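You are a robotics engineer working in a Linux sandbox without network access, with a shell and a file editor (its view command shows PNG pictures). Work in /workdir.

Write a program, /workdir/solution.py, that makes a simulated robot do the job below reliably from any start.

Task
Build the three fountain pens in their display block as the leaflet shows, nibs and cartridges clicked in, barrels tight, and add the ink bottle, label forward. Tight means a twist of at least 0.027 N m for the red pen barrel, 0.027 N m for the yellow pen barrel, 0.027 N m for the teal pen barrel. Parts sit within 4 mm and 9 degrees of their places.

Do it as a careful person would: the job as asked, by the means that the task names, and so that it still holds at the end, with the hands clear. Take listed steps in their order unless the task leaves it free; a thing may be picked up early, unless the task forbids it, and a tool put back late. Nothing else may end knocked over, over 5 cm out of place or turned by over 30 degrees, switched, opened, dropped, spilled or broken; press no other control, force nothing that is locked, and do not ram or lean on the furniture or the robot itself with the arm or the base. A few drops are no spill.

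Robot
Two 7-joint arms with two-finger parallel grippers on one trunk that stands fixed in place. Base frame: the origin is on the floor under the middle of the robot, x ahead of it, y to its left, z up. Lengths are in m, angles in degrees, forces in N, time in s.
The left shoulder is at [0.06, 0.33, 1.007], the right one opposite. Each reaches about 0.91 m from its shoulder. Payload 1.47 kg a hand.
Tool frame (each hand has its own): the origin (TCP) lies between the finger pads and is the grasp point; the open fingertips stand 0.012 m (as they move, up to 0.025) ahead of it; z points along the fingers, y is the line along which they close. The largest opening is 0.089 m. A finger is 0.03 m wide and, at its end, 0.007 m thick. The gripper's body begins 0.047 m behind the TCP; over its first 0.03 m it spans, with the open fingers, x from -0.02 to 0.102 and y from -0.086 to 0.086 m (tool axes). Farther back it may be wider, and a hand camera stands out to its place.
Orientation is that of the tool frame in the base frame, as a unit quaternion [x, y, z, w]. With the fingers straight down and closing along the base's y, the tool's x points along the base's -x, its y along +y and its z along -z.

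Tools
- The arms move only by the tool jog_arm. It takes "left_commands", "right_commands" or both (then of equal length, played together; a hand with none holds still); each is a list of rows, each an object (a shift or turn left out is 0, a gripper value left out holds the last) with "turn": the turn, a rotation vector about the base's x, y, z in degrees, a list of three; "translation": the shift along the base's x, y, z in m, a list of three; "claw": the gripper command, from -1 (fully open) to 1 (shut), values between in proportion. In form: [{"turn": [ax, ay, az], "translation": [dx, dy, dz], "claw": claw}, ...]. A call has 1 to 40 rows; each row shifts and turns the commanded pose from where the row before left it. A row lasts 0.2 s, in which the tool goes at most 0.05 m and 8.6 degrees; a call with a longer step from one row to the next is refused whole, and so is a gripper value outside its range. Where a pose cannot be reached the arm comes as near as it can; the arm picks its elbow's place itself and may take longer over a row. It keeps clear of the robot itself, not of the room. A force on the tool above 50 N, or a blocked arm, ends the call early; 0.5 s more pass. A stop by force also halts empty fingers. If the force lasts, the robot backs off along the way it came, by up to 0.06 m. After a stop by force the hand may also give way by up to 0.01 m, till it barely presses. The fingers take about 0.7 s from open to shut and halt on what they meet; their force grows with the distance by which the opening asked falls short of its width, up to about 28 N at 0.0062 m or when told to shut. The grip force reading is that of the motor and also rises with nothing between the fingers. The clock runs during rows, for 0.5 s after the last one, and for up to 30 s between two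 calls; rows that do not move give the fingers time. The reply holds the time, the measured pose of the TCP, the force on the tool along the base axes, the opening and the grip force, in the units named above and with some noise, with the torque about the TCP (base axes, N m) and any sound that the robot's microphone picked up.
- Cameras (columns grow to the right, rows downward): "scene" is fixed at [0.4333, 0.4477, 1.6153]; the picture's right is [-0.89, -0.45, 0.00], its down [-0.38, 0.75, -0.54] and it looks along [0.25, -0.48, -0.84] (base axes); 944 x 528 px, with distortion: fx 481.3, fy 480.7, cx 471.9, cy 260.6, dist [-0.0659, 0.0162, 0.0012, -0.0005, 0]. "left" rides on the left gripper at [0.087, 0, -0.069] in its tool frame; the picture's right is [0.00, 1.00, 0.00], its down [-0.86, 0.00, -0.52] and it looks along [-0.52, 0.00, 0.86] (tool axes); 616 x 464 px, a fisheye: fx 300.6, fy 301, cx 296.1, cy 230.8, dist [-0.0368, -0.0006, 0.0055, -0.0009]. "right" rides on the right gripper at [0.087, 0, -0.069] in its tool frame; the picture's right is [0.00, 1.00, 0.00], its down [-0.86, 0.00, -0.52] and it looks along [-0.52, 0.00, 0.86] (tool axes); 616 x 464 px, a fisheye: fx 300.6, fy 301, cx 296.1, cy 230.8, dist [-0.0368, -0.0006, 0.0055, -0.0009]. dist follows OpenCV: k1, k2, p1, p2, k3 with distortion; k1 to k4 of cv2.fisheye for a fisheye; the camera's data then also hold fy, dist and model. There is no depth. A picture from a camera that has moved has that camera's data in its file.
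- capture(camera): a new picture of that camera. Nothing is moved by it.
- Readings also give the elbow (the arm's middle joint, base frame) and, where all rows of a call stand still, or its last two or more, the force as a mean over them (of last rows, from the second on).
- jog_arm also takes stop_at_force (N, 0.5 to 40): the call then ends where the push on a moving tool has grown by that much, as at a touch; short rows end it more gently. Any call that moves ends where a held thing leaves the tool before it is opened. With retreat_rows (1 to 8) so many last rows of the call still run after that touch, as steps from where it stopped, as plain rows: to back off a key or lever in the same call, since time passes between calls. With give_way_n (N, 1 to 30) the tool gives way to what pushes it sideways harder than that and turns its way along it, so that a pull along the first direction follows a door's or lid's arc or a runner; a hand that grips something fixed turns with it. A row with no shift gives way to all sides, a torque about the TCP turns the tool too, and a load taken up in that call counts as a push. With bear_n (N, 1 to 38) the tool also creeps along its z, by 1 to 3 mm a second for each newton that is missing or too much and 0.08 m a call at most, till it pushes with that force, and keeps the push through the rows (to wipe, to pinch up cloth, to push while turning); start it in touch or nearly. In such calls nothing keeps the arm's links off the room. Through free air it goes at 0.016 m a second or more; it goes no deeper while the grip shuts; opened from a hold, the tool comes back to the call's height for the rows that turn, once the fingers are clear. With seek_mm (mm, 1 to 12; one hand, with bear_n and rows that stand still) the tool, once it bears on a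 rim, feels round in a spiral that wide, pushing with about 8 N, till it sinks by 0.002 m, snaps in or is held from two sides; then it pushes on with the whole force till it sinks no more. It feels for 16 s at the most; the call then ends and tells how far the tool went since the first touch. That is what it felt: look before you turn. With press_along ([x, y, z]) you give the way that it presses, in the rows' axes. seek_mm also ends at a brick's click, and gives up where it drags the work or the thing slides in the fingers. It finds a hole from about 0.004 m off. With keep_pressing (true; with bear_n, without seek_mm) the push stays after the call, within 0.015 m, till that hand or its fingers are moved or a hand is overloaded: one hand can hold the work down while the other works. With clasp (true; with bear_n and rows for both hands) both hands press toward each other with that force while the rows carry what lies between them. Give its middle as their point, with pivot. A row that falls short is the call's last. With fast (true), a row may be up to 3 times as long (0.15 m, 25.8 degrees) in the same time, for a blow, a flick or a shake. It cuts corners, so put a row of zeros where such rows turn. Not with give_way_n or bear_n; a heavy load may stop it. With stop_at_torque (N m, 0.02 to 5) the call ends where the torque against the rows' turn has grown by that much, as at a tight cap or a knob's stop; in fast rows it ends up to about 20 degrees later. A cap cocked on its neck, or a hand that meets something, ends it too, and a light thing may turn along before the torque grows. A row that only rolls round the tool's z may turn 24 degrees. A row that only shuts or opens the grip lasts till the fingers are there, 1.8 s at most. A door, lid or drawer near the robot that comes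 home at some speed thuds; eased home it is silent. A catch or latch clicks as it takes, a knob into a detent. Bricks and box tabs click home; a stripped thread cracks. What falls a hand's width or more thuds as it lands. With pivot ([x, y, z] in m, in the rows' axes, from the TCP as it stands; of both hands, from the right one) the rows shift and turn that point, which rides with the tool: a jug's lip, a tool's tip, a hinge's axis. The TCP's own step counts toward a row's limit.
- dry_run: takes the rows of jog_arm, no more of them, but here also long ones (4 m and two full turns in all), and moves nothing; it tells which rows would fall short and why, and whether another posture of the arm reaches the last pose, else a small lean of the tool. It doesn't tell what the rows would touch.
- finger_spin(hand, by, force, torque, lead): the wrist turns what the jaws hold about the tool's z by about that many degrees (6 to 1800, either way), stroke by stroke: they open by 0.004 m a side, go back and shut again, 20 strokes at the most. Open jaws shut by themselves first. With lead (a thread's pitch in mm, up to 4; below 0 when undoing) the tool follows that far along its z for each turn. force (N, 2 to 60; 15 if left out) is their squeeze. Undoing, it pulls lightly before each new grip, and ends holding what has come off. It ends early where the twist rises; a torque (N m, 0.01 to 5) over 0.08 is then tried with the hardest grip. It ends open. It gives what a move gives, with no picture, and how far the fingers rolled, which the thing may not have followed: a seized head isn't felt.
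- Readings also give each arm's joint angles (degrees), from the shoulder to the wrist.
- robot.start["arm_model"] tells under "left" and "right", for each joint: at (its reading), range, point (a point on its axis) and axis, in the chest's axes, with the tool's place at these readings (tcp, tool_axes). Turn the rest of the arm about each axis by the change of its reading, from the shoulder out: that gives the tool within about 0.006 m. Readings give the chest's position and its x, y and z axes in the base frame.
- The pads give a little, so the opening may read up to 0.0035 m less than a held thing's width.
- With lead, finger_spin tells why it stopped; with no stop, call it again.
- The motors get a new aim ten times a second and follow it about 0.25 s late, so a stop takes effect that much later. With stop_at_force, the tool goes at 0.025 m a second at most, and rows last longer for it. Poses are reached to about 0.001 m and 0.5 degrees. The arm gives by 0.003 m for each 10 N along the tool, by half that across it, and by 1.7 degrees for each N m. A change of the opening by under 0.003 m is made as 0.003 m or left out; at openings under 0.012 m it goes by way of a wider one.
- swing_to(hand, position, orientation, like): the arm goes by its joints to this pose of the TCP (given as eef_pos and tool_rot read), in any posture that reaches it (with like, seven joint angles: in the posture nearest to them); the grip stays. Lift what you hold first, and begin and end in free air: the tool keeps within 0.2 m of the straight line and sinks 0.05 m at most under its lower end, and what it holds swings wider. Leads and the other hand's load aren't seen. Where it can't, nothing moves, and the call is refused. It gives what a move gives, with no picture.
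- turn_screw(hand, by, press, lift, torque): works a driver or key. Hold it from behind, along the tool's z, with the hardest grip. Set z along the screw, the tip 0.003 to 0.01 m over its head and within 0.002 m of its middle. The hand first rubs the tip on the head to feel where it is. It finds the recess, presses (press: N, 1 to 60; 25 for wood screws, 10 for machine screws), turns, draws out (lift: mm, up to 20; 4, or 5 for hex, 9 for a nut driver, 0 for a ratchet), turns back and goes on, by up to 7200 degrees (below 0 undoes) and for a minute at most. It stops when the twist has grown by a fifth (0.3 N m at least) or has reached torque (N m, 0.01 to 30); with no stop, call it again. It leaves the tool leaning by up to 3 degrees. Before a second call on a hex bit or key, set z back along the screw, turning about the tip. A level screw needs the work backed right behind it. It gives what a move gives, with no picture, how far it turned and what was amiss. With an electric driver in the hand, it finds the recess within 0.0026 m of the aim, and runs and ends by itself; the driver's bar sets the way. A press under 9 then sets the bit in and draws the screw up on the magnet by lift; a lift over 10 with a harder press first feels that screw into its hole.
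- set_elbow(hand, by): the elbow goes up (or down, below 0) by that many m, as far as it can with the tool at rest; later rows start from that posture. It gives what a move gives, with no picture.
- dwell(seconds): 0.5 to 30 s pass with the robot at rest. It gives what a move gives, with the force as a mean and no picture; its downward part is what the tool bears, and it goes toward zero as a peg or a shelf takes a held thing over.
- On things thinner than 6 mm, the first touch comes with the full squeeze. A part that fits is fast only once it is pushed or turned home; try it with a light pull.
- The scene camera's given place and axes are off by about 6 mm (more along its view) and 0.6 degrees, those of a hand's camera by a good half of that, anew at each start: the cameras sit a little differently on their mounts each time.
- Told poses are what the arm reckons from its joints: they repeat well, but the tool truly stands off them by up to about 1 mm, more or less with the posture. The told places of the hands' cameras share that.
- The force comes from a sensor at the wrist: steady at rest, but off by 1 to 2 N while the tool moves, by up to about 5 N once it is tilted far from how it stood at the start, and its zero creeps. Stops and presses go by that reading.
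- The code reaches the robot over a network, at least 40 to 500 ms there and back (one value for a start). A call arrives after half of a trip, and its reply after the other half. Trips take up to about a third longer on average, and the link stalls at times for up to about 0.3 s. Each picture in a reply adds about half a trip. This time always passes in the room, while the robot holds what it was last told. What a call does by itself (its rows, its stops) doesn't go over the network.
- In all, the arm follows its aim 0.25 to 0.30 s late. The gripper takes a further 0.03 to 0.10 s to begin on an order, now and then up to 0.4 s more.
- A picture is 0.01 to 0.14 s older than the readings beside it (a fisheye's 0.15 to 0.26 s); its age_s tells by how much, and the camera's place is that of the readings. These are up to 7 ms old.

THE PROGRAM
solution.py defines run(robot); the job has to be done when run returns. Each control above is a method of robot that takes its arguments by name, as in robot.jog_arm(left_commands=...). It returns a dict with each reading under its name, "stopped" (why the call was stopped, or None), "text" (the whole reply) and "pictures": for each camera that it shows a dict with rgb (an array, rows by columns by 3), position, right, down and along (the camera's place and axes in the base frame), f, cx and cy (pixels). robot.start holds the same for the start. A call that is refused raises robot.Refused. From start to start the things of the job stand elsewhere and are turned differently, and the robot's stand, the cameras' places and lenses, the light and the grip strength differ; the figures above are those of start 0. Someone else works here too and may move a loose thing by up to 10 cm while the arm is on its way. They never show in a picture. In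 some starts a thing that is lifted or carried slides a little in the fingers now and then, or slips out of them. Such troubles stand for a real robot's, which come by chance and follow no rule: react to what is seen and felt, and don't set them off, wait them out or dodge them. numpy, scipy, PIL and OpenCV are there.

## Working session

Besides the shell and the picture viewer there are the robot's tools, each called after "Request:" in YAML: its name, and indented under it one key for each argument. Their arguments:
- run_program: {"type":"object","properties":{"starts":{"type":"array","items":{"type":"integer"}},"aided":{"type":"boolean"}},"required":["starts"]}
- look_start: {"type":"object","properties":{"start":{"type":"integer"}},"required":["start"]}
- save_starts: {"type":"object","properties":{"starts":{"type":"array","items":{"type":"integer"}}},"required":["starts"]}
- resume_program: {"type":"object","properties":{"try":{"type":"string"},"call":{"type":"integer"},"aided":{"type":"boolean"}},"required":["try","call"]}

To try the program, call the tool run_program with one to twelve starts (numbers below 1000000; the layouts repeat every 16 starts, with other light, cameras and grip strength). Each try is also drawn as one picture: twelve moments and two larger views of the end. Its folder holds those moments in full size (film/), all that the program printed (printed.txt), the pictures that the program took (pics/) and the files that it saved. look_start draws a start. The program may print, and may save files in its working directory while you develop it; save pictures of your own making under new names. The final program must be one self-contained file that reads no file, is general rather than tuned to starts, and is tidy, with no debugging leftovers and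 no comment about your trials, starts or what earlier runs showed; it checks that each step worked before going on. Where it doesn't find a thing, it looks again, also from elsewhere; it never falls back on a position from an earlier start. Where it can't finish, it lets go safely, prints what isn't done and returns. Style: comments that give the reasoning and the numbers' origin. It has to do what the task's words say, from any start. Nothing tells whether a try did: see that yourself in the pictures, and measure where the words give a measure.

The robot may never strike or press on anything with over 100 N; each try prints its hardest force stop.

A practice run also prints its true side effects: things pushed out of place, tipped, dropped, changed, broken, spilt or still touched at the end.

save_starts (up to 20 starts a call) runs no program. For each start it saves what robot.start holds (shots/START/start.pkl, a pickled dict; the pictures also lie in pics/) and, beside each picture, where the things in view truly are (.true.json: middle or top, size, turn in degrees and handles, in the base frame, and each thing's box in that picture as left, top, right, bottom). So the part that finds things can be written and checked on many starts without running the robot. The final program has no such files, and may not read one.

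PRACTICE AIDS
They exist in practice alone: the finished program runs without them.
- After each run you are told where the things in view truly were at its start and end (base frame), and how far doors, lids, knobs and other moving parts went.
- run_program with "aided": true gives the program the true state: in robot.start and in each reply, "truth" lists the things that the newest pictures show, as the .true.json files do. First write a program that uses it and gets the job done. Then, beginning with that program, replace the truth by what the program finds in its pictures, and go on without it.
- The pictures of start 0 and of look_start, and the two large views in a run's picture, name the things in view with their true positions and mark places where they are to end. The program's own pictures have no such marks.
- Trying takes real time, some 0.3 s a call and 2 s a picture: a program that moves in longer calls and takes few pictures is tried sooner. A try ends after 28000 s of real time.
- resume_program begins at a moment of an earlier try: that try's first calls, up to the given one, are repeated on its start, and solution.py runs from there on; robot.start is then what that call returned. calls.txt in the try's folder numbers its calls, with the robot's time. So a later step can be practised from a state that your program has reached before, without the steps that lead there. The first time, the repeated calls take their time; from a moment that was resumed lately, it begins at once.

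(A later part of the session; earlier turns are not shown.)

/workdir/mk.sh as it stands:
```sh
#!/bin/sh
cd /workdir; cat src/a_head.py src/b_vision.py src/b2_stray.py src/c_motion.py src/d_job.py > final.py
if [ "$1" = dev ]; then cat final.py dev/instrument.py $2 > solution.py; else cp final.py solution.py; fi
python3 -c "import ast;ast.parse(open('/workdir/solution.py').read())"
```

Request:
run_program:
  starts: [124,121,122,123,125,126,127,128]
  aided: true

```text
start 124: the program ran to its end; ended at 924 s after 480 calls; force stops 0; side effects: none; picture: runs/072_start124/film.png
truly, at the start (base frame, m): pen display block middle [0.699, -0.006, 0.756], turned -64.0 degrees; red pen cap middle [0.765, 0.284, 0.775], turned -89.0 degrees; yellow pen cap middle [0.765, 0.224, 0.775], turned -89.0 degrees; teal pen cap middle [0.764, 0.344, 0.775], turned -89.0 degrees; square ink bottle middle [0.574, -0.195, 0.77], turned -64.0 degrees; red nib unit middle [0.704, 0.223, 0.785], turned -89.0 degrees; red ink cartridge middle [0.664, -0.343, 0.769], turned -103.0 degrees; red pen barrel middle [0.736, -0.298, 0.785], turned -103.0 degrees; yellow nib unit middle [0.702, 0.343, 0.785], turned -89.0 degrees; yellow ink cartridge middle [0.677, -0.285, 0.769], turned -103.0 degrees; yellow pen barrel middle [0.722, -0.357, 0.785], turned -103.0 degrees; teal nib unit middle [0.703, 0.283, 0.785], turned -89.0 degrees; teal ink cartridge middle [0.691, -0.226, 0.769], turned -103.0 degrees; teal pen barrel middle [0.749, -0.24, 0.785], turned -103.0 degrees; pen parts rack middle [0.706, -0.292, 0.75], turned -103.0 degrees; pack of birthday cards middle [0.7, -0.736, 0.95], turned -180.0 degrees
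truly, at the end (base frame, m): pen display block middle [0.699, -0.006, 0.756], turned -64.0 degrees; red pen cap middle [0.658, 0.073, 0.781], turned -62.0 degrees; yellow pen cap middle [0.685, 0.02, 0.781], turned -63.0 degrees; teal pen cap middle [0.71, -0.034, 0.781], turned -62.0 degrees; square ink bottle middle [0.574, -0.195, 0.77], turned -64.0 degrees; red nib unit middle [0.704, 0.223, 0.785], turned -89.0 degrees; red ink cartridge middle [0.664, -0.343, 0.769], turned -103.0 degrees; red pen barrel middle [0.736, -0.298, 0.785], turned -103.0 degrees; yellow nib unit middle [0.702, 0.343, 0.785], turned -89.0 degrees; yellow ink cartridge middle [0.677, -0.285, 0.769], turned -103.0 degrees; yellow pen barrel middle [0.722, -0.357, 0.785], turned -103.0 degrees; teal nib unit middle [0.703, 0.283, 0.785], turned -89.0 degrees; teal ink cartridge middle [0.691, -0.226, 0.769], turned -103.0 degrees; teal pen barrel middle [0.749, -0.24, 0.785], turned -103.0 degrees; pen parts rack middle [0.736, 0.283, 0.765], turned -89.0 degrees; pen parts rack middle [0.706, -0.292, 0.75], turned -103.0 degrees
DROP teal cap carry [0.681 0.106 0.875]
  sink True 25 at -161
RECOVERED teal cap in pen
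  clip teal False T 139 0.781
  sink False 10 at -230
UNFINISHED teal cap add_part its clip does not go into the notch
RECOVERED teal cap in pen
  clip teal False T 47 0.781
  sink True 10 at -184
  clip teal True T 2 0.781
END [(2, 0.781), (1, 0.781), (2, 0.781)]

start 121: the program ran to its end; ended at 1303 s after 666 calls; force stops 0; side effects: none; picture: runs/072_start121/film.png
truly, at the start (base frame, m): pen display block middle [0.723, 0.003, 0.756], turned -78.0 degrees; red pen cap middle [0.71, 0.291, 0.775], turned -104.0 degrees; yellow pen cap middle [0.695, 0.233, 0.775], turned -104.0 degrees; teal pen cap middle [0.724, 0.35, 0.775], turned -104.0 degrees; square ink bottle middle [0.562, -0.156, 0.77], turned -38.0 degrees; red nib unit middle [0.636, 0.248, 0.785], turned -104.0 degrees; red ink cartridge middle [0.675, -0.321, 0.769], turned -88.0 degrees; red pen barrel middle [0.733, -0.259, 0.785], turned -88.0 degrees; yellow nib unit middle [0.664, 0.364, 0.785], turned -104.0 degrees; yellow ink cartridge middle [0.673, -0.261, 0.769], turned -88.0 degrees; yellow pen barrel middle [0.735, -0.319, 0.785], turned -88.0 degrees; teal nib unit middle [0.65, 0.306, 0.785], turned -104.0 degrees; teal ink cartridge middle [0.671, -0.201, 0.769], turned -88.0 degrees; teal pen barrel middle [0.731, -0.199, 0.785], turned -88.0 degrees; pen parts rack middle [0.703, -0.26, 0.75], turned -88.0 degrees
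truly, at the end (base frame, m): pen display block middle [0.724, 0.004, 0.756], turned -78.0 degrees; red pen cap middle [0.704, 0.091, 0.781], turned -74.0 degrees; yellow pen cap middle [0.717, 0.032, 0.781], turned -79.0 degrees; teal pen cap middle [0.729, -0.026, 0.781], turned -78.0 degrees; square ink bottle middle [0.562, -0.156, 0.77], turned -38.0 degrees; red nib unit middle [0.636, 0.249, 0.785], turned -103.0 degrees; red ink cartridge middle [0.675, -0.321, 0.769], turned -88.0 degrees; red pen barrel middle [0.733, -0.259, 0.785], turned -88.0 degrees; yellow nib unit middle [0.664, 0.366, 0.785], turned -103.0 degrees; yellow ink cartridge middle [0.673, -0.261, 0.769], turned -88.0 degrees; yellow pen barrel middle [0.735, -0.319, 0.785], turned -88.0 degrees; teal nib unit middle [0.65, 0.307, 0.785], turned -103.0 degrees; teal ink cartridge middle [0.671, -0.201, 0.769], turned -88.0 degrees; teal pen barrel middle [0.731, -0.199, 0.785], turned -88.0 degrees; pen parts rack middle [0.682, 0.3, 0.765], turned -103.0 degrees; pen parts rack middle [0.703, -0.26, 0.75], turned -88.0 degrees
DROP yellow cap hover [0.717 0.033 0.826]
  sink True 26 at -220
RECOVERED yellow cap in pen
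  clip yellow True T 0 0.781
DROP red cap carry [0.696 0.258 0.877]
  sink True 26 at -212
RECOVERED red cap in pen
  clip red False T 44 0.781
  sink True 10 at -184
  clip red True T 4 0.781
END [(4, 0.781), (-1, 0.781), (0, 0.781)]

start 122: the program ran to its end; ended at 2031 s after 1029 calls; force stops 0; side effects: none; picture: runs/072_start122/film.png
truly, at the start (base frame, m): pen display block middle [0.696, -0.012, 0.756], turned -97.0 degrees; red pen cap middle [0.646, 0.237, 0.775], turned -87.0 degrees; yellow pen cap middle [0.649, 0.177, 0.775], turned -87.0 degrees; teal pen cap middle [0.642, 0.296, 0.775], turned -87.0 degrees; square ink bottle middle [0.55, -0.202, 0.77], turned -77.0 degrees; red nib unit middle [0.588, 0.173, 0.785], turned -87.0 degrees; red ink cartridge middle [0.706, -0.311, 0.769], turned -105.0 degrees; red pen barrel middle [0.779, -0.269, 0.785], turned -105.0 degrees; yellow nib unit middle [0.58, 0.293, 0.785], turned -87.0 degrees; yellow ink cartridge middle [0.721, -0.254, 0.769], turned -105.0 degrees; yellow pen barrel middle [0.764, -0.327, 0.785], turned -105.0 degrees; teal nib unit middle [0.584, 0.233, 0.785], turned -87.0 degrees; teal ink cartridge middle [0.737, -0.196, 0.769], turned -105.0 degrees; teal pen barrel middle [0.795, -0.211, 0.785], turned -105.0 degrees; pen parts rack middle [0.617, 0.235, 0.765], turned -87.0 degrees; pen parts rack middle [0.75, -0.261, 0.75], turned -105.0 degrees
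truly, at the end (base frame, m): pen display block middle [0.696, -0.012, 0.756], turned -97.0 degrees; red pen cap middle [0.705, 0.078, 0.781], turned -94.0 degrees; yellow pen cap middle [0.698, 0.018, 0.781], turned -96.0 degrees; teal pen cap middle [0.691, -0.042, 0.781], turned -97.0 degrees; square ink bottle middle [0.55, -0.202, 0.77], turned -77.0 degrees; red nib unit middle [0.588, 0.174, 0.785], turned -86.0 degrees; red ink cartridge middle [0.706, -0.311, 0.769], turned -105.0 degrees; red pen barrel middle [0.779, -0.269, 0.785], turned -105.0 degrees; yellow nib unit middle [0.58, 0.294, 0.785], turned -86.0 degrees; yellow ink cartridge middle [0.721, -0.254, 0.769], turned -105.0 degrees; yellow pen barrel middle [0.764, -0.327, 0.785], turned -105.0 degrees; teal nib unit middle [0.584, 0.234, 0.785], turned -86.0 degrees; teal ink cartridge middle [0.737, -0.196, 0.769], turned -105.0 degrees; teal pen barrel middle [0.795, -0.211, 0.785], turned -105.0 degrees; pen parts rack middle [0.617, 0.236, 0.765], turned -86.0 degrees; pen parts rack middle [0.75, -0.261, 0.75], turned -105.0 degrees
DROP teal cap lift [0.642 0.299 0.82 ]
  sink True 26 at -196
RECOVERED teal cap in pen
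  clip teal False T 136 0.781
  sink True 10 at -228
  clip teal False T 45 0.781
  sink True 10 at -188
  clip teal True T 0 0.781
DROP yellow cap carry [0.64  0.116 0.876]
  sink True 25 at -212
RECOVERED yellow cap in pen
  clip yellow False T -45 0.781
  sink True 10 at -228
  clip yellow False T -133 0.789
  sink True 10 at -180
UNFINISHED yellow cap add_part it does not go all the way down
  sink True 26 at -208
RECOVERED yellow cap in pen
  clip yellow False T 139 0.781
  sink True 10 at -235
UNFINISHED yellow cap add_part the left hand fell short
  clip yellow False T 45 0.781
  sink True 10 at -180
  clip yellow True T 1 0.781
DROP red cap carry [0.646 0.239 0.876]
RECOVERED red cap in slot
  clip red True T 3 0.781
END [(3, 0.781), (1, 0.781), (0, 0.781)]

start 123: the program ran to its end; ended at 1168 s after 732 calls; force stops 0; side effects: none; picture: runs/072_start123/film.png
truly, at the start (base frame, m): pen display block middle [0.749, -0.017, 0.756], turned -93.0 degrees; red pen cap middle [0.742, 0.247, 0.775], turned -74.0 degrees; yellow pen cap middle [0.759, 0.189, 0.775], turned -74.0 degrees; teal pen cap middle [0.725, 0.304, 0.775], turned -74.0 degrees; square ink bottle middle [0.572, -0.232, 0.77], turned -86.0 degrees; red nib unit middle [0.7, 0.172, 0.785], turned -74.0 degrees; red ink cartridge middle [0.675, -0.335, 0.769], turned -96.0 degrees; red pen barrel middle [0.741, -0.282, 0.785], turned -96.0 degrees; yellow nib unit middle [0.666, 0.287, 0.785], turned -74.0 degrees; yellow ink cartridge middle [0.681, -0.275, 0.769], turned -96.0 degrees; yellow pen barrel middle [0.734, -0.342, 0.785], turned -96.0 degrees; teal nib unit middle [0.683, 0.229, 0.785], turned -74.0 degrees; teal ink cartridge middle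 [0.688, -0.216, 0.769], turned -96.0 degrees; teal pen barrel middle [0.747, -0.222, 0.785], turned -96.0 degrees; pen parts rack middle [0.714, 0.238, 0.765], turned -74.0 degrees
truly, at the end (base frame, m): pen display block middle [0.749, -0.017, 0.756], turned -93.0 degrees; red pen cap middle [0.752, 0.072, 0.781], turned -92.0 degrees; yellow pen cap middle [0.749, 0.013, 0.781], turned -96.0 degrees; teal pen cap middle [0.746, -0.047, 0.781], turned -91.0 degrees; square ink bottle middle [0.572, -0.232, 0.771], turned -86.0 degrees; red nib unit middle [0.7, 0.171, 0.785], turned -74.0 degrees; red ink cartridge middle [0.675, -0.335, 0.769], turned -96.0 degrees; red pen barrel middle [0.741, -0.282, 0.785], turned -96.0 degrees; yellow nib unit middle [0.666, 0.286, 0.785], turned -74.0 degrees; yellow ink cartridge middle [0.681, -0.275, 0.769], turned -96.0 degrees; yellow pen barrel middle [0.734, -0.342, 0.785], turned -96.0 degrees; teal nib unit middle [0.683, 0.229, 0.785], turned -74.0 degrees; teal ink cartridge middle [0.688, -0.216, 0.769], turned -96.0 degrees; teal pen barrel middle [0.747, -0.222, 0.785], turned -96.0 degrees; pen parts rack middle [0.715, 0.238, 0.765], turned -74.0 degrees; pen parts rack middle [0.711, -0.279, 0.75], turned -96.0 degrees
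DROP teal cap carry [ 0.677 -0.009  0.85 ]
  sink True 23 at -197
RECOVERED teal cap in pen
  clip teal False T 138 0.781
  sink False 10 at -221
UNFINISHED teal cap add_part its clip does not go into the notch
  sink False 24 at -136
  sink True 24 at -144
RECOVERED teal cap in pen
  clip teal False T 138 0.781
  sink False 10 at -225
UNFINISHED teal cap add_part its clip does not go into the notch
RECOVERED teal cap in pen
  clip teal False T 44 0.781
  sink True 10 at -184
  clip teal True T 2 0.781
END [(1, 0.781), (-3, 0.781), (2, 0.781)]

start 125: the program ran to its end; ended at 286 s after 162 calls; force stops 0; side effects: none; picture: runs/072_start125/film.png
truly, at the start (base frame, m): pen display block middle [0.711, -0.015, 0.756], turned -85.0 degrees; red pen cap middle [0.709, 0.289, 0.775], turned -61.0 degrees; yellow pen cap middle [0.738, 0.237, 0.775], turned -61.0 degrees; teal pen cap middle [0.68, 0.341, 0.775], turned -61.0 degrees; square ink bottle middle [0.586, -0.099, 0.77], turned -78.0 degrees; red nib unit middle [0.684, 0.206, 0.785], turned -61.0 degrees; red ink cartridge middle [0.701, -0.328, 0.769], turned -80.0 degrees; red pen barrel middle [0.75, -0.259, 0.785], turned -80.0 degrees; yellow nib unit middle [0.626, 0.311, 0.785], turned -61.0 degrees; yellow ink cartridge middle [0.69, -0.269, 0.769], turned -80.0 degrees; yellow pen barrel middle [0.76, -0.318, 0.785], turned -80.0 degrees; teal nib unit middle [0.655, 0.259, 0.785], turned -61.0 degrees; teal ink cartridge middle [0.68, -0.21, 0.769], turned -80.0 degrees; teal pen barrel middle [0.739, -0.2, 0.785], turned -80.0 degrees; pen parts rack middle [0.72, -0.264, 0.75], turned -80.0 degrees
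truly, at the end (base frame, m): pen display block middle [0.711, -0.015, 0.756], turned -85.0 degrees; red pen cap middle [0.702, 0.075, 0.781], turned -87.0 degrees; yellow pen cap middle [0.707, 0.015, 0.781], turned -83.0 degrees; teal pen cap middle [0.712, -0.045, 0.781], turned -87.0 degrees; square ink bottle middle [0.586, -0.099, 0.77], turned -78.0 degrees; red nib unit middle [0.684, 0.206, 0.785], turned -61.0 degrees; red ink cartridge middle [0.701, -0.328, 0.769], turned -80.0 degrees; red pen barrel middle [0.75, -0.259, 0.785], turned -80.0 degrees; yellow nib unit middle [0.626, 0.311, 0.785], turned -61.0 degrees; yellow ink cartridge middle [0.69, -0.269, 0.769], turned -80.0 degrees; yellow pen barrel middle [0.76, -0.318, 0.785], turned -80.0 degrees; teal nib unit middle [0.655, 0.259, 0.785], turned -61.0 degrees; teal ink cartridge middle [0.68, -0.21, 0.769], turned -80.0 degrees; teal pen barrel middle [0.739, -0.2, 0.785], turned -80.0 degrees; pen parts rack middle [0.684, 0.275, 0.765], turned -61.0 degrees; pen parts rack middle [0.72, -0.264, 0.75], turned -80.0 degrees
  sink True 6 at -196
END [(-2, 0.781), (2, 0.781), (-2, 0.781)]

start 126: the program ran to its end; ended at 1640 s after 804 calls; force stops 0; side effects: none; picture: runs/072_start126/film.png
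truly, at the start (base frame, m): pen display block middle [0.773, 0.016, 0.756], turned -113.0 degrees; red pen cap middle [0.628, 0.145, 0.775], turned -100.0 degrees; yellow pen cap middle [0.617, 0.086, 0.775], turned -100.0 degrees; teal pen cap middle [0.638, 0.204, 0.775], turned -100.0 degrees; square ink bottle middle [0.548, -0.064, 0.77], turned -80.0 degrees; red nib unit middle [0.557, 0.097, 0.785], turned -100.0 degrees; red ink cartridge middle [0.689, -0.288, 0.769], turned -109.0 degrees; red pen barrel middle [0.765, -0.25, 0.785], turned -109.0 degrees; yellow nib unit middle [0.578, 0.215, 0.785], turned -100.0 degrees; yellow ink cartridge middle [0.708, -0.231, 0.769], turned -109.0 degrees; yellow pen barrel middle [0.746, -0.307, 0.785], turned -109.0 degrees; teal nib unit middle [0.567, 0.156, 0.785], turned -100.0 degrees; teal ink cartridge middle [0.727, -0.174, 0.769], turned -109.0 degrees; teal pen barrel middle [0.784, -0.193, 0.785], turned -109.0 degrees; pen parts rack middle [0.736, -0.241, 0.75], turned -109.0 degrees; pen parts rack middle [0.6, 0.15, 0.765], turned -100.0 degrees
truly, at the end (base frame, m): pen display block middle [0.773, 0.02, 0.756], turned -113.0 degrees; red pen cap middle [0.808, 0.104, 0.781], turned -115.0 degrees; yellow pen cap middle [0.784, 0.049, 0.781], turned -112.0 degrees; teal pen cap middle [0.76, -0.007, 0.781], turned -110.0 degrees; square ink bottle middle [0.548, -0.064, 0.77], turned -80.0 degrees; red nib unit middle [0.557, 0.097, 0.785], turned -100.0 degrees; red ink cartridge middle [0.689, -0.288, 0.769], turned -109.0 degrees; red pen barrel middle [0.765, -0.25, 0.785], turned -109.0 degrees; yellow nib unit middle [0.578, 0.215, 0.785], turned -100.0 degrees; yellow ink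 cartridge middle [0.708, -0.231, 0.769], turned -109.0 degrees; yellow pen barrel middle [0.746, -0.307, 0.785], turned -109.0 degrees; teal nib unit middle [0.567, 0.156, 0.785], turned -100.0 degrees; teal ink cartridge middle [0.727, -0.174, 0.769], turned -109.0 degrees; teal pen barrel middle [0.784, -0.193, 0.785], turned -109.0 degrees; pen parts rack middle [0.6, 0.15, 0.765], turned -100.0 degrees; leaflet middle [0.996, 0.06, 0.873], turned -87.0 degrees
DROP teal cap hover [ 0.758 -0.01   0.85 ]
  sink True 22 at -140
UNFINISHED teal cap add_part the right hand fell short
RECOVERED teal cap in pen
  clip teal False T -45 0.781
  sink False 10 at -236
UNFINISHED teal cap add_part its clip does not go into the notch
RECOVERED teal cap in pen
  clip teal False T -137 0.781
  sink True 10 at -228
  clip teal False T 134 0.781
  sink True 10 at -236
  clip teal False T 45 0.781
  sink True 10 at -184
  clip teal True T 3 0.781
DROP yellow cap hover [0.783 0.048 0.827]
  sink True 20 at -148
RECOVERED yellow cap in pen
  clip yellow False T 135 0.781
  sink True 10 at -228
  clip yellow False T 44 0.781
  sink True 10 at -184
  clip yellow True T 1 0.781
END [(-2, 0.781), (1, 0.781), (3, 0.781)]

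start 127: the program ran to its end; ended at 2374 s after 1301 calls; force stops 0; side effects: none; picture: runs/072_start127/film.png
truly, at the start (base frame, m): pen display block middle [0.762, -0.009, 0.756], turned -65.0 degrees; red pen cap middle [0.622, 0.197, 0.775], turned -94.0 degrees; yellow pen cap middle [0.618, 0.137, 0.775], turned -94.0 degrees; teal pen cap middle [0.627, 0.256, 0.775], turned -94.0 degrees; square ink bottle middle [0.586, -0.255, 0.77], turned -70.0 degrees; red nib unit middle [0.556, 0.142, 0.785], turned -94.0 degrees; red ink cartridge middle [0.668, -0.308, 0.769], turned -110.0 degrees; red pen barrel middle [0.745, -0.273, 0.785], turned -110.0 degrees; yellow nib unit middle [0.566, 0.261, 0.785], turned -94.0 degrees; yellow ink cartridge middle [0.689, -0.252, 0.769], turned -110.0 degrees; yellow pen barrel middle [0.724, -0.329, 0.785], turned -110.0 degrees; teal nib unit middle [0.561, 0.201, 0.785], turned -94.0 degrees; teal ink cartridge middle [0.71, -0.195, 0.769], turned -110.0 degrees; teal pen barrel middle [0.766, -0.216, 0.785], turned -110.0 degrees; pen parts rack middle [0.594, 0.199, 0.765], turned -94.0 degrees; pen parts rack middle [0.717, -0.262, 0.75], turned -110.0 degrees
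truly, at the end (base frame, m): pen display block middle [0.763, -0.011, 0.756], turned -64.0 degrees; red pen cap middle [0.722, 0.07, 0.781], turned -64.0 degrees; yellow pen cap middle [0.748, 0.015, 0.781], turned -65.0 degrees; teal pen cap middle [0.774, -0.038, 0.781], turned -66.0 degrees; square ink bottle middle [0.597, -0.264, 0.771], turned -71.0 degrees; red nib unit middle [0.556, 0.142, 0.785], turned -94.0 degrees; red ink cartridge middle [0.668, -0.308, 0.769], turned -110.0 degrees; red pen barrel middle [0.745, -0.273, 0.785], turned -110.0 degrees; yellow nib unit middle [0.566, 0.261, 0.785], turned -94.0 degrees; yellow ink cartridge middle [0.689, -0.252, 0.769], turned -110.0 degrees; yellow pen barrel middle [0.724, -0.329, 0.785], turned -110.0 degrees; teal nib unit middle [0.561, 0.201, 0.785], turned -94.0 degrees; teal ink cartridge middle [0.71, -0.195, 0.769], turned -110.0 degrees; teal pen barrel middle [0.766, -0.216, 0.785], turned -110.0 degrees; pen parts rack middle [0.594, 0.199, 0.765], turned -94.0 degrees; pen parts rack middle [0.717, -0.262, 0.75], turned -110.0 degrees
DROP teal cap carry [ 0.706 -0.001  0.876]
  sink True 20 at -152
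  sink True 22 at -140
UNFINISHED teal cap add_part the right hand fell short
  sink True 18 at -172
RECOVERED teal cap in pen
  clip teal False T -134 0.781
  sink True 10 at -240
  clip teal False T 138 0.781
  sink True 10 at -240
  clip teal False T 45 0.781
  sink False 10 at -184
UNFINISHED teal cap add_part its clip does not go into the notch
  sink True 22 at -168
RECOVERED teal cap in pen
  clip teal True T -1 0.781
DROP red cap carry [0.651 0.098 0.849]
  sink True 26 at -224
UNFINISHED red cap add_part the left hand fell short
RECOVERED red cap in pen
  clip red False T 138 0.781
  sink True 10 at -238
UNFINISHED red cap add_part the left hand fell short
  clip red False T 44 0.781
  sink True 10 at -180
  clip red True T 0 0.781
END [(0, 0.781), (-1, 0.781), (-2, 0.781)]

start 128: the program ran to its end; ended at 872 s after 397 calls; force stops 0; side effects: none; picture: runs/072_start128/film.png
truly, at the start (base frame, m): pen display block middle [0.775, 0.008, 0.756], turned -94.0 degrees; red pen cap middle [0.712, 0.273, 0.775], turned -105.0 degrees; yellow pen cap middle [0.697, 0.215, 0.775], turned -105.0 degrees; teal pen cap middle [0.727, 0.331, 0.775], turned -105.0 degrees; square ink bottle middle [0.578, -0.17, 0.77], turned -58.0 degrees; red nib unit middle [0.637, 0.231, 0.785], turned -105.0 degrees; red ink cartridge middle [0.705, -0.338, 0.769], turned -84.0 degrees; red pen barrel middle [0.758, -0.272, 0.785], turned -84.0 degrees; yellow nib unit middle [0.668, 0.347, 0.785], turned -105.0 degrees; yellow ink cartridge middle [0.699, -0.278, 0.769], turned -84.0 degrees; yellow pen barrel middle [0.765, -0.331, 0.785], turned -84.0 degrees; teal nib unit middle [0.652, 0.289, 0.785], turned -105.0 degrees; teal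 ink cartridge middle [0.692, -0.219, 0.769], turned -84.0 degrees; teal pen barrel middle [0.752, -0.212, 0.785], turned -84.0 degrees; pack of birthday cards middle [0.566, -0.87, 0.95], turned -90.0 degrees; pen parts rack middle [0.684, 0.281, 0.765], turned -105.0 degrees
truly, at the end (base frame, m): pen display block middle [0.775, 0.008, 0.756], turned -94.0 degrees; red pen cap middle [0.78, 0.097, 0.781], turned -94.0 degrees; yellow pen cap middle [0.775, 0.038, 0.781], turned -91.0 degrees; teal pen cap middle [0.772, -0.022, 0.781], turned -96.0 degrees; square ink bottle middle [0.578, -0.17, 0.77], turned -58.0 degrees; red nib unit middle [0.637, 0.231, 0.785], turned -105.0 degrees; red ink cartridge middle [0.705, -0.338, 0.769], turned -84.0 degrees; red pen barrel middle [0.758, -0.272, 0.785], turned -84.0 degrees; yellow nib unit middle [0.668, 0.347, 0.785], turned -105.0 degrees; yellow ink cartridge middle [0.699, -0.278, 0.769], turned -84.0 degrees; yellow pen barrel middle [0.765, -0.331, 0.785], turned -84.0 degrees; teal nib unit middle [0.652, 0.289, 0.785], turned -105.0 degrees; teal ink cartridge middle [0.692, -0.219, 0.769], turned -84.0 degrees; teal pen barrel middle [0.752, -0.212, 0.785], turned -84.0 degrees; pen parts rack middle [0.684, 0.281, 0.765], turned -105.0 degrees; pen parts rack middle [0.729, -0.275, 0.75], turned -84.0 degrees
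DROP yellow cap carry [0.704 0.067 0.85 ]
  sink False 22 at -162
RECOVERED yellow cap in pen
  clip yellow False T 136 0.781
  sink True 10 at -228
  clip yellow False T 45 0.781
  sink True 10 at -180
  clip yellow True T 3 0.781
END [(0, 0.781), (3, 0.781), (-2, 0.781)]
```

```bash
cd /workdir && ./mk.sh && awk 'length>110' solution.py | wc -l && wc -l solution.py && cp solution.py final_v10.py && rm -rf src_v10 && cp -r src src_v10 && python3 -m pyflakes solution.py; grep -n "open(\|np.save\|imwrite\|truth" solution.py
```

```text
0
1450 solution.py
python3.13: No module named pyflakes
```

```bash
cd /workdir && sed -n 1,330p solution.py
```

```text
"""Build three fountain pens in their display block and add the ink bottle.

The order is the leaflet's: caps, nibs, cartridges, barrels, bottle. The block, the two racks
and the bottle are found by fitting their outlines to the hand cameras' pictures, anew before
every grip and every insertion. The last millimetre of each insertion is found by touch. A cap
is then checked by sight, a nib or cartridge by its click, a barrel by its twist. A part that
gets away is looked for, picked up as it lies and stood up again.

Lengths are in m, angles in degrees, forces in N. The things' sizes, colours and the heights of
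their rims and seats are measured ones; the figures of arms and cameras are from the robot's data.
"""
from collections import namedtuple
from contextlib import contextmanager, suppress
from copy import copy
from functools import cache
from itertools import permutations, product, takewhile

import cv2
import numpy as np
from scipy.spatial.transform import Rotation
from scipy.stats.qmc import Halton

UP = np.array([0.0, 0.0, 1.0])
TABLE = 0.74
CLEAR = 0.915  # a height above the finished pens


class Unfinished(Exception):
    """A step did not work; the message tells what was seen or felt."""


def heading(azimuth):
    """The level unit vector at this azimuth (degrees from the base's x)."""
    angle = np.radians(azimuth)
    return np.stack([np.cos(angle), np.sin(angle), 0 * angle], -1)


def at(point, z):
    return np.array([point[0], point[1], z])


def placed(pose, points):
    """Points given as (to the right, to the back, height) on a thing at pose (x, y, facing),
    in the base frame. Facing is the azimuth along which one looks at the thing's front."""
    axes = np.array([heading(pose[2] - 90), heading(pose[2]), UP])
    return np.asarray(points, float) @ axes + at(pose, 0)


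def unit(vectors):
    return vectors / np.linalg.norm(vectors, axis=-1, keepdims=True)


# ---------------------------------------------------------------- seeing

# Weights on the logarithms of red, green and blue. Only differences between neighbouring
# spots are ever used, so exposure and colour cast cancel.
LIGHTER = np.array([1, 1, 1]) / 3
REDDER = np.array([1, -1, 0])
YELLOWER = np.array([0, 1, -1])
PEN_TINTS = {"red": REDDER / 0.6, "yellow": YELLOWER / 0.5, "teal": -REDDER / 0.5}


class View:
    """A hand camera's picture, with the gripper and the fisheye's black rim blanked out."""

    def __init__(self, picture, gap, mount, masked=True):
        self.lens, self.mount = picture, mount
        self.told_axes = np.array([picture[k] for k in ("right", "down", "along")])
        self.rgb = cv2.GaussianBlur(picture["rgb"].astype(np.float32), (0, 0), 0.7) + 2
        row, column = np.indices(self.rgb.shape[:2])
        x, y = (column - picture["cx"]) / picture["f"], (row - picture["cy"]) / picture["fy"]
        # The fingertips show from 0.06 rad below the axis on, their links spread from there.
        gripper = (y > 0.06) & (abs(x) < 0.1 + 3.4 * gap + 2 * (y - 0.06) ** 2) | (y > 0.53)
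        self.rgb[masked & gripper | (np.hypot(x, y) > 1.0)] = np.nan

    def position(self, mount=None):
        mount = self.mount if mount is None else mount
        return self.lens["position"] + mount[:3] @ self.told_axes

    def pixels(self, points, mount=None):
        """Project base frame points; mount is the camera's shift and turn from its told place."""
        mount = self.mount if mount is None else mount
        axes = Rotation.from_rotvec(mount[3:]).as_matrix() @ self.told_axes
        ray = (np.asarray(points) - self.position(mount)) @ axes.T
        aside = np.hypot(ray[..., 0], ray[..., 1]) + 1e-12
        angle = np.arctan2(aside, ray[..., 2])
        radius = angle * np.polyval([*self.lens["dist"][3::-1], 1], angle ** 2)
        return (ray[..., :2] * (radius / aside)[..., None] * [self.lens["f"], self.lens["fy"]]
                + [self.lens["cx"], self.lens["cy"]])

    def colours(self, pixels):
        """The colours at these pixels; NaN where the picture shows nothing of use."""
        return cv2.remap(self.rgb, np.atleast_3d(pixels).astype(np.float32),
                         None, cv2.INTER_LINEAR, borderValue=(np.nan,) * 3)


def edge(start, end, contrast, spacing=0.004):
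    """Samples of a straight edge that has its inside on the left: rows of (place, direction,
    contrast), the contrast scaled so that inside less outside is about 1."""
    start, end = np.array(start, float), np.array(end, float)
    length = np.linalg.norm(end - start)
    count = max(2, int(length / spacing))
    direction = (end - start) / length
    return [[start + direction * length * (k + 0.5) / count, direction, contrast] for k in range(count)]


def rectangle(left, right, front, back, heights, contrast, spacing=0.004):
    """The four edges (front, right, back, left) of a level rectangle, each at its own height."""
    corners = [(left, front), (right, front), (right, back), (left, back)]
    return [sample for k, z in enumerate(np.broadcast_to(heights, 4))
            for sample in edge((*corners[k], z), (*corners[(k + 1) % 4], z), contrast, spacing)]


def circle(centre, radius, contrast, angles=range(0, 360, 30)):
    return [[centre + radius * heading(a), heading(a + 90), contrast] for a in angles]


def silhouette(eye, length, width, top):
    """The heights of a box's outline: a side that the eye sees ends at the table, not at the top."""
    seen = [eye[1] < -width / 2, eye[0] > length / 2, eye[1] > width / 2, eye[0] < -length / 2]
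    return np.where(seen, TABLE, top)


class Block:
    """Each thing has an outline, a tint against the table at the height of its middle, an area (x from,
    to, y from, to) in which to look for it, and how much of its tint and its outline must show."""
    name, size, middle, tint = "display block", (0.25, 0.08), 0.756, REDDER / 0.2
    area, least_tint, least_support = (0.5, 0.96, -0.3, 0.3), 0.2, 0.35
    sockets = {"red": -0.09, "yellow": -0.03, "teal": 0.03}
    pocket, top, floor = 0.085, 0.772, 0.750
    tops = [(0.04, top)]  # how far back it is how high

    @classmethod
    def outline(cls, eye):
        samples = rectangle(-0.125, 0.125, -0.04, 0.04, silhouette(eye, *cls.size, cls.top), cls.tint)
        hole = -LIGHTER / 0.7
        return samples + rectangle(cls.pocket - 0.0185, cls.pocket + 0.0185, -0.0185, 0.0185, cls.top, hole)


class FlatRack:
    name, size, middle, tint = "rack of barrels and cartridges", (0.18, 0.11), 0.76, YELLOWER / 0.12
    area, least_tint, least_support = (0.48, 0.92, -0.55, 0.0), 0.1, 0.35
    slots, tops = (-0.06, 0.0, 0.06), [(0.055, 0.76)]
    rim = (LIGHTER + 2 * YELLOWER + REDDER) / 0.5

    @classmethod
    def outline(cls, eye):
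        return rectangle(-0.09, 0.09, -0.055, 0.055, 0.76, cls.rim) + cls.lower_edges(eye)

    @classmethod
    def lower_edges(cls, eye):
        """Those of the sides in view; without them, a side that is lit like the top would pass for top."""
        return [[place, direction, contrast]
                for place, direction, contrast in rectangle(-0.09, 0.09, -0.055, 0.055, TABLE, cls.rim)
                if (eye - place) @ np.cross(direction, UP) > 0.03]


class SteppedRack(FlatRack):
    name, middle = "rack of caps and nibs", 0.77
    area = (0.48, 0.92, 0.0, 0.55)
    step, low = -0.0115, 0.763
    tops = [(step, 0.79), (0.055, low)]

    @classmethod
    def outline(cls, eye):
        return (rectangle(-0.09, 0.09, -0.055, cls.step, 0.79, cls.rim) + cls.lower_edges(eye)
                + edge((0.09, 0.01, cls.low), (0.09, 0.055, cls.low), cls.rim)
                + edge((0.09, 0.055, cls.low), (-0.09, 0.055, cls.low), cls.rim)
                + edge((-0.09, 0.055, cls.low), (-0.09, 0.01, cls.low), cls.rim))


class Bottle:
    name, size, middle, tint = "ink bottle", (0.035, 0.035), 0.77, -(YELLOWER + REDDER) / 0.65
    area, least_tint, least_support = (0.49, 0.85, -0.45, 0.15), 0.45, 0.45
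    tops = [(0.0175, 0.801)]

    @classmethod
    def outline(cls, eye):
        return rectangle(-0.0172, 0.0172, -0.0172, 0.0172, 0.782, (cls.tint * 0.65 - LIGHTER) / 1.2, 0.002)


class Arc:
    """A stretch of a round part's rim, to find the part's axis by."""

    def __init__(self, z, radius, contrast, angles):
        self.samples = circle(z * UP, radius, contrast, angles)

    def outline(self, eye):
        return self.samples


def find_edges(view, thing, pose, reach):
    """For each sample of the outline, the best edge of the expected contrast within reach (m)
    across it: the sample's place on the thing, the edge's pixel, its normal and its weight."""
    axes = placed((0, 0, pose[2]), np.eye(3))
    eye = axes @ (view.position() - at(pose, 0))
    places, directions, contrasts = np.array(thing.outline(eye)).transpose(1, 0, 2)
    pixels = view.pixels(placed(pose, places))
    along = view.pixels(placed(pose, places + 0.001 * directions)) - pixels
    inward = along[:, ::-1] * [1, -1] / np.linalg.norm(along, axis=1)[:, None]
    span = np.ceil(reach * view.lens["f"] / np.linalg.norm(eye - places.mean(0))) + 1
    offsets = np.arange(-span - 1, span + 1.1, 0.5)
    across = pixels[:, None] + offsets[:, None] * inward[:, None]
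    # Three parallel profiles are averaged against grain and the wood's texture.
    sideways = inward[:, None, ::-1] * [1, -1]
    profile = np.mean([view.colours(across + k * sideways) for k in (-1.5, 0, 1.5)], 0)
    seen = np.isfinite(profile).all((1, 2))
    profile = profile[seen]
    profile /= profile.mean(1, keepdims=True)
    rise = ((profile[:, 4:] - profile[:, :-4]) * contrasts[seen, None]).sum(2)
    best = rise[:, 1:-1].argmax(1) + 1
    before, peak, after = (rise[np.arange(len(rise)), best + k] for k in (-1, 0, 1))
    is_peak = (peak >= before) & (peak >= after)
    vertex = (before - after) / np.minimum(before + after - 2 * peak, -1e-6) / 2  # of their parabola
    shift = offsets[best + 2] + 0.5 * vertex * is_peak
    weight = np.clip(peak / 0.4, 0, 1) * is_peak
    return places[seen], pixels[seen] + shift[:, None] * inward[seen], inward[seen], weight, len(places)


def fit(views, thing, pose, reaches=(0.012, 0.006, 0.003, 0.0015), calibrate=False):
    """Draw the thing's outline onto the edges in the views; with calibrate, correct their
    camera's mount as well. Returns the pose and the share of the outline that lies on an edge."""
    scale = np.array([0.001, 0.001, 1] + [0.001] * 3 + [np.radians(0.1)] * 3)
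    state = np.r_[pose, views[0].mount] / scale
    # Pull toward the first guess, in pixels per unit. The mount is off by some 2 mm and 0.2
    # degrees an axis; the pose is only kept from running along what a picture leaves open.
    guess, pull = np.r_[state[:3], np.zeros(6)], np.array([0.2] * 3 + [1.0] * 6)
    free = 9 if calibrate else 3

    def misses(values):
        values = values * scale
        return np.concatenate([((view.pixels(placed(values, places), values[3:]) - pixels) * normals).sum(1)
                               for view, (places, pixels, normals, *_) in zip(views, found)])

    for reach in reaches:
        found = [find_edges(view, thing, state[:3] * scale[:3], reach) for view in views]
        strength = np.concatenate([edges[3] for edges in found])
        if strength.sum() < 4:
            return pose, 0
        for outlier in (1000, 500, 300, 300):  # Gauss-Newton steps, ever harder on stray edges
            miss = misses(state)
            weight = strength / np.hypot(1, miss / (outlier * reach))
            slopes = np.array([misses(state + 0.1 * step) - miss for step in np.eye(9)[:free]]).T / 0.1
            matrix = np.r_[weight[:, None] * slopes, np.diag(pull[:free])]
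            errors = np.r_[weight * miss, (pull * (state - guess))[:free]]
            state[:free] -= np.linalg.lstsq(matrix, errors, rcond=None)[0]
        views[0].mount[:] = state[3:] * scale[3:]
    on_edge = (abs(misses(state)) < 1) & (strength > 0.4)
    return state[:3] * scale[:3], on_edge.sum() / sum(edges[4] for edges in found)


def search(view, thing, decoys=(), cell=0.004):
    """Look all over the thing's area, but for these places, for patches of its size and tint, and
    fit its outline to the likeliest ones. Returns their poses, each with its support."""
    x, y = np.meshgrid(np.arange(*thing.area[:2], cell), np.arange(*thing.area[2:], cell), indexing="ij")
    tint = np.log(view.colours(view.pixels(np.stack([x, y, 0 * x + thing.middle], -1)))) @ thing.tint
    seen = np.isfinite(tint).astype(float)
    tint = np.nan_to_num(np.clip(tint - np.nanmedian(tint), 0, 1))

    def mean(mask):
        total, count = (cv2.filter2D(values, -1, mask / mask.sum(), borderType=cv2.BORDER_CONSTANT)
                        for values in (tint, seen))
        return np.where(count > 0.25, total / np.maximum(count, 0.25), np.nan)

    offsets = np.stack(np.meshgrid(*[np.arange(-0.16, 0.161, cell)] * 2, indexing="ij"), -1)
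    facings, scores = np.arange(-60, 61, 5), []
    for facing in facings:
        along = abs(offsets @ heading(facing - 90)[:2]) - thing.size[0] / 2
        across = abs(offsets @ heading(facing)[:2]) - thing.size[1] / 2
        outside = np.maximum(along, across)
        scores.append(mean(outside < 0) - mean((outside > 0.004) & (outside < 0.02)))
    scores, results = np.nan_to_num(scores), []
    for decoy in decoys:
        scores[:, np.hypot(x - decoy[0], y - decoy[1]) < 0.03] = 0
    for _ in range(4):
        k, i, j = np.unravel_index(scores.argmax(), scores.shape)
        if scores[k, i, j] < thing.least_tint:
            break
        results.append(fit([view], thing, np.array([x[i, j], y[i, j], facings[k]])))
        scores[max(k - 2, 0):k + 3, np.hypot(x - x[i, j], y - y[i, j]) < 0.02] = 0
    return results


def name_colours(view, feet, bottom, top, radius):
    """The colours of three upright parts, one of each, from their near sides between the heights
    bottom and top; None if the best order does not stand out (it leads by 1 when lit well)."""
    seen = []
    for foot in feet:
        x, y, _ = view.position() - foot
        side = radius * heading(np.degrees(np.arctan2(y, x)) + np.linspace(-50, 50, 7))
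        spots = np.linspace(at(foot, bottom), at(foot, top), 8)[:, None] + side
        seen.append(np.log(view.colours(view.pixels(spots))).mean((0, 1)))
    scores = {order: sum(PEN_TINTS[name] @ colour for name, colour in zip(order, seen))
              for order in permutations(PEN_TINTS)}
    best, second = sorted(scores, key=scores.get, reverse=True)[:2]
    return best if scores[best] - scores[second] > 0.4 else None


def shows_label(view, pose, in_pocket=False):
    """Whether the bottle's front has the white label on its upper half. Bare glass mirrors the
    table and may be as light, but is even; under a label it is darker by 0.4 in blue. In the pocket
    only the label's top shows, and under it the block, which is darker by 0.2 to 0.7 in green."""
    height, channel, least = (Block.floor + 0.035, 1, 0.1) if in_pocket else (TABLE + 0.03, 2, 0.2)
    spots = [[(right, -0.0175, z) for right in np.linspace(-0.01, 0.01, 9)] for z in (height, height - 0.022)]
    upper, lower = np.log(view.colours(view.pixels(placed(pose, spots)))[..., channel]).mean(1)
    return upper - lower > least


# ---------------------------------------------------------------- seeing a part that has got away

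# The paints against the table, as (lighter, redder, yellower). Lightness goes with the light and
# with glints, so it counts for less than the tints.
PAINTS = {"red": (0, 0.57, -0.17), "yellow": (0.3, 0.09, 0.55), "teal": (0, -0.78, -0.12),
          "gold": (0, 0.05, 0.22), "white": (0.54, -0.07, -0.05), "black": (-0.47, -0.22, -0.27)}
PAINT_AXES, PAINT_WEIGHTS = np.array([LIGHTER, REDDER, YELLOWER]).T, np.array([0.35, 1, 1])


class Relief:
    """How high the things on the table stand, on a grid: their tops, and the floors of their holes."""
    cell, origin = 0.002, np.array([0.2, -0.8])

    def __init__(self, poses):
        self.grid = self.origin + self.cell * np.indices((450, 800)).transpose(1, 2, 0)
        # The leaflet and the furniture beside the table are not looked at; they count as walls.
        self.tops = np.where((self.grid[..., 0] > 0.93) | (abs(self.grid[..., 1]) > 0.6), 2.0, TABLE)
        for thing, pose in poses.items():
            right, back = ((self.grid - pose[:2]) @ heading(pose[2] + turn)[:2] for turn in (-90, 0))
            for behind, top in thing.tops:
                inside = (abs(right) < thing.size[0] / 2) & (back > -thing.size[1] / 2) & (back < behind)
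                self.tops[inside] = np.maximum(self.tops[inside], top)
```

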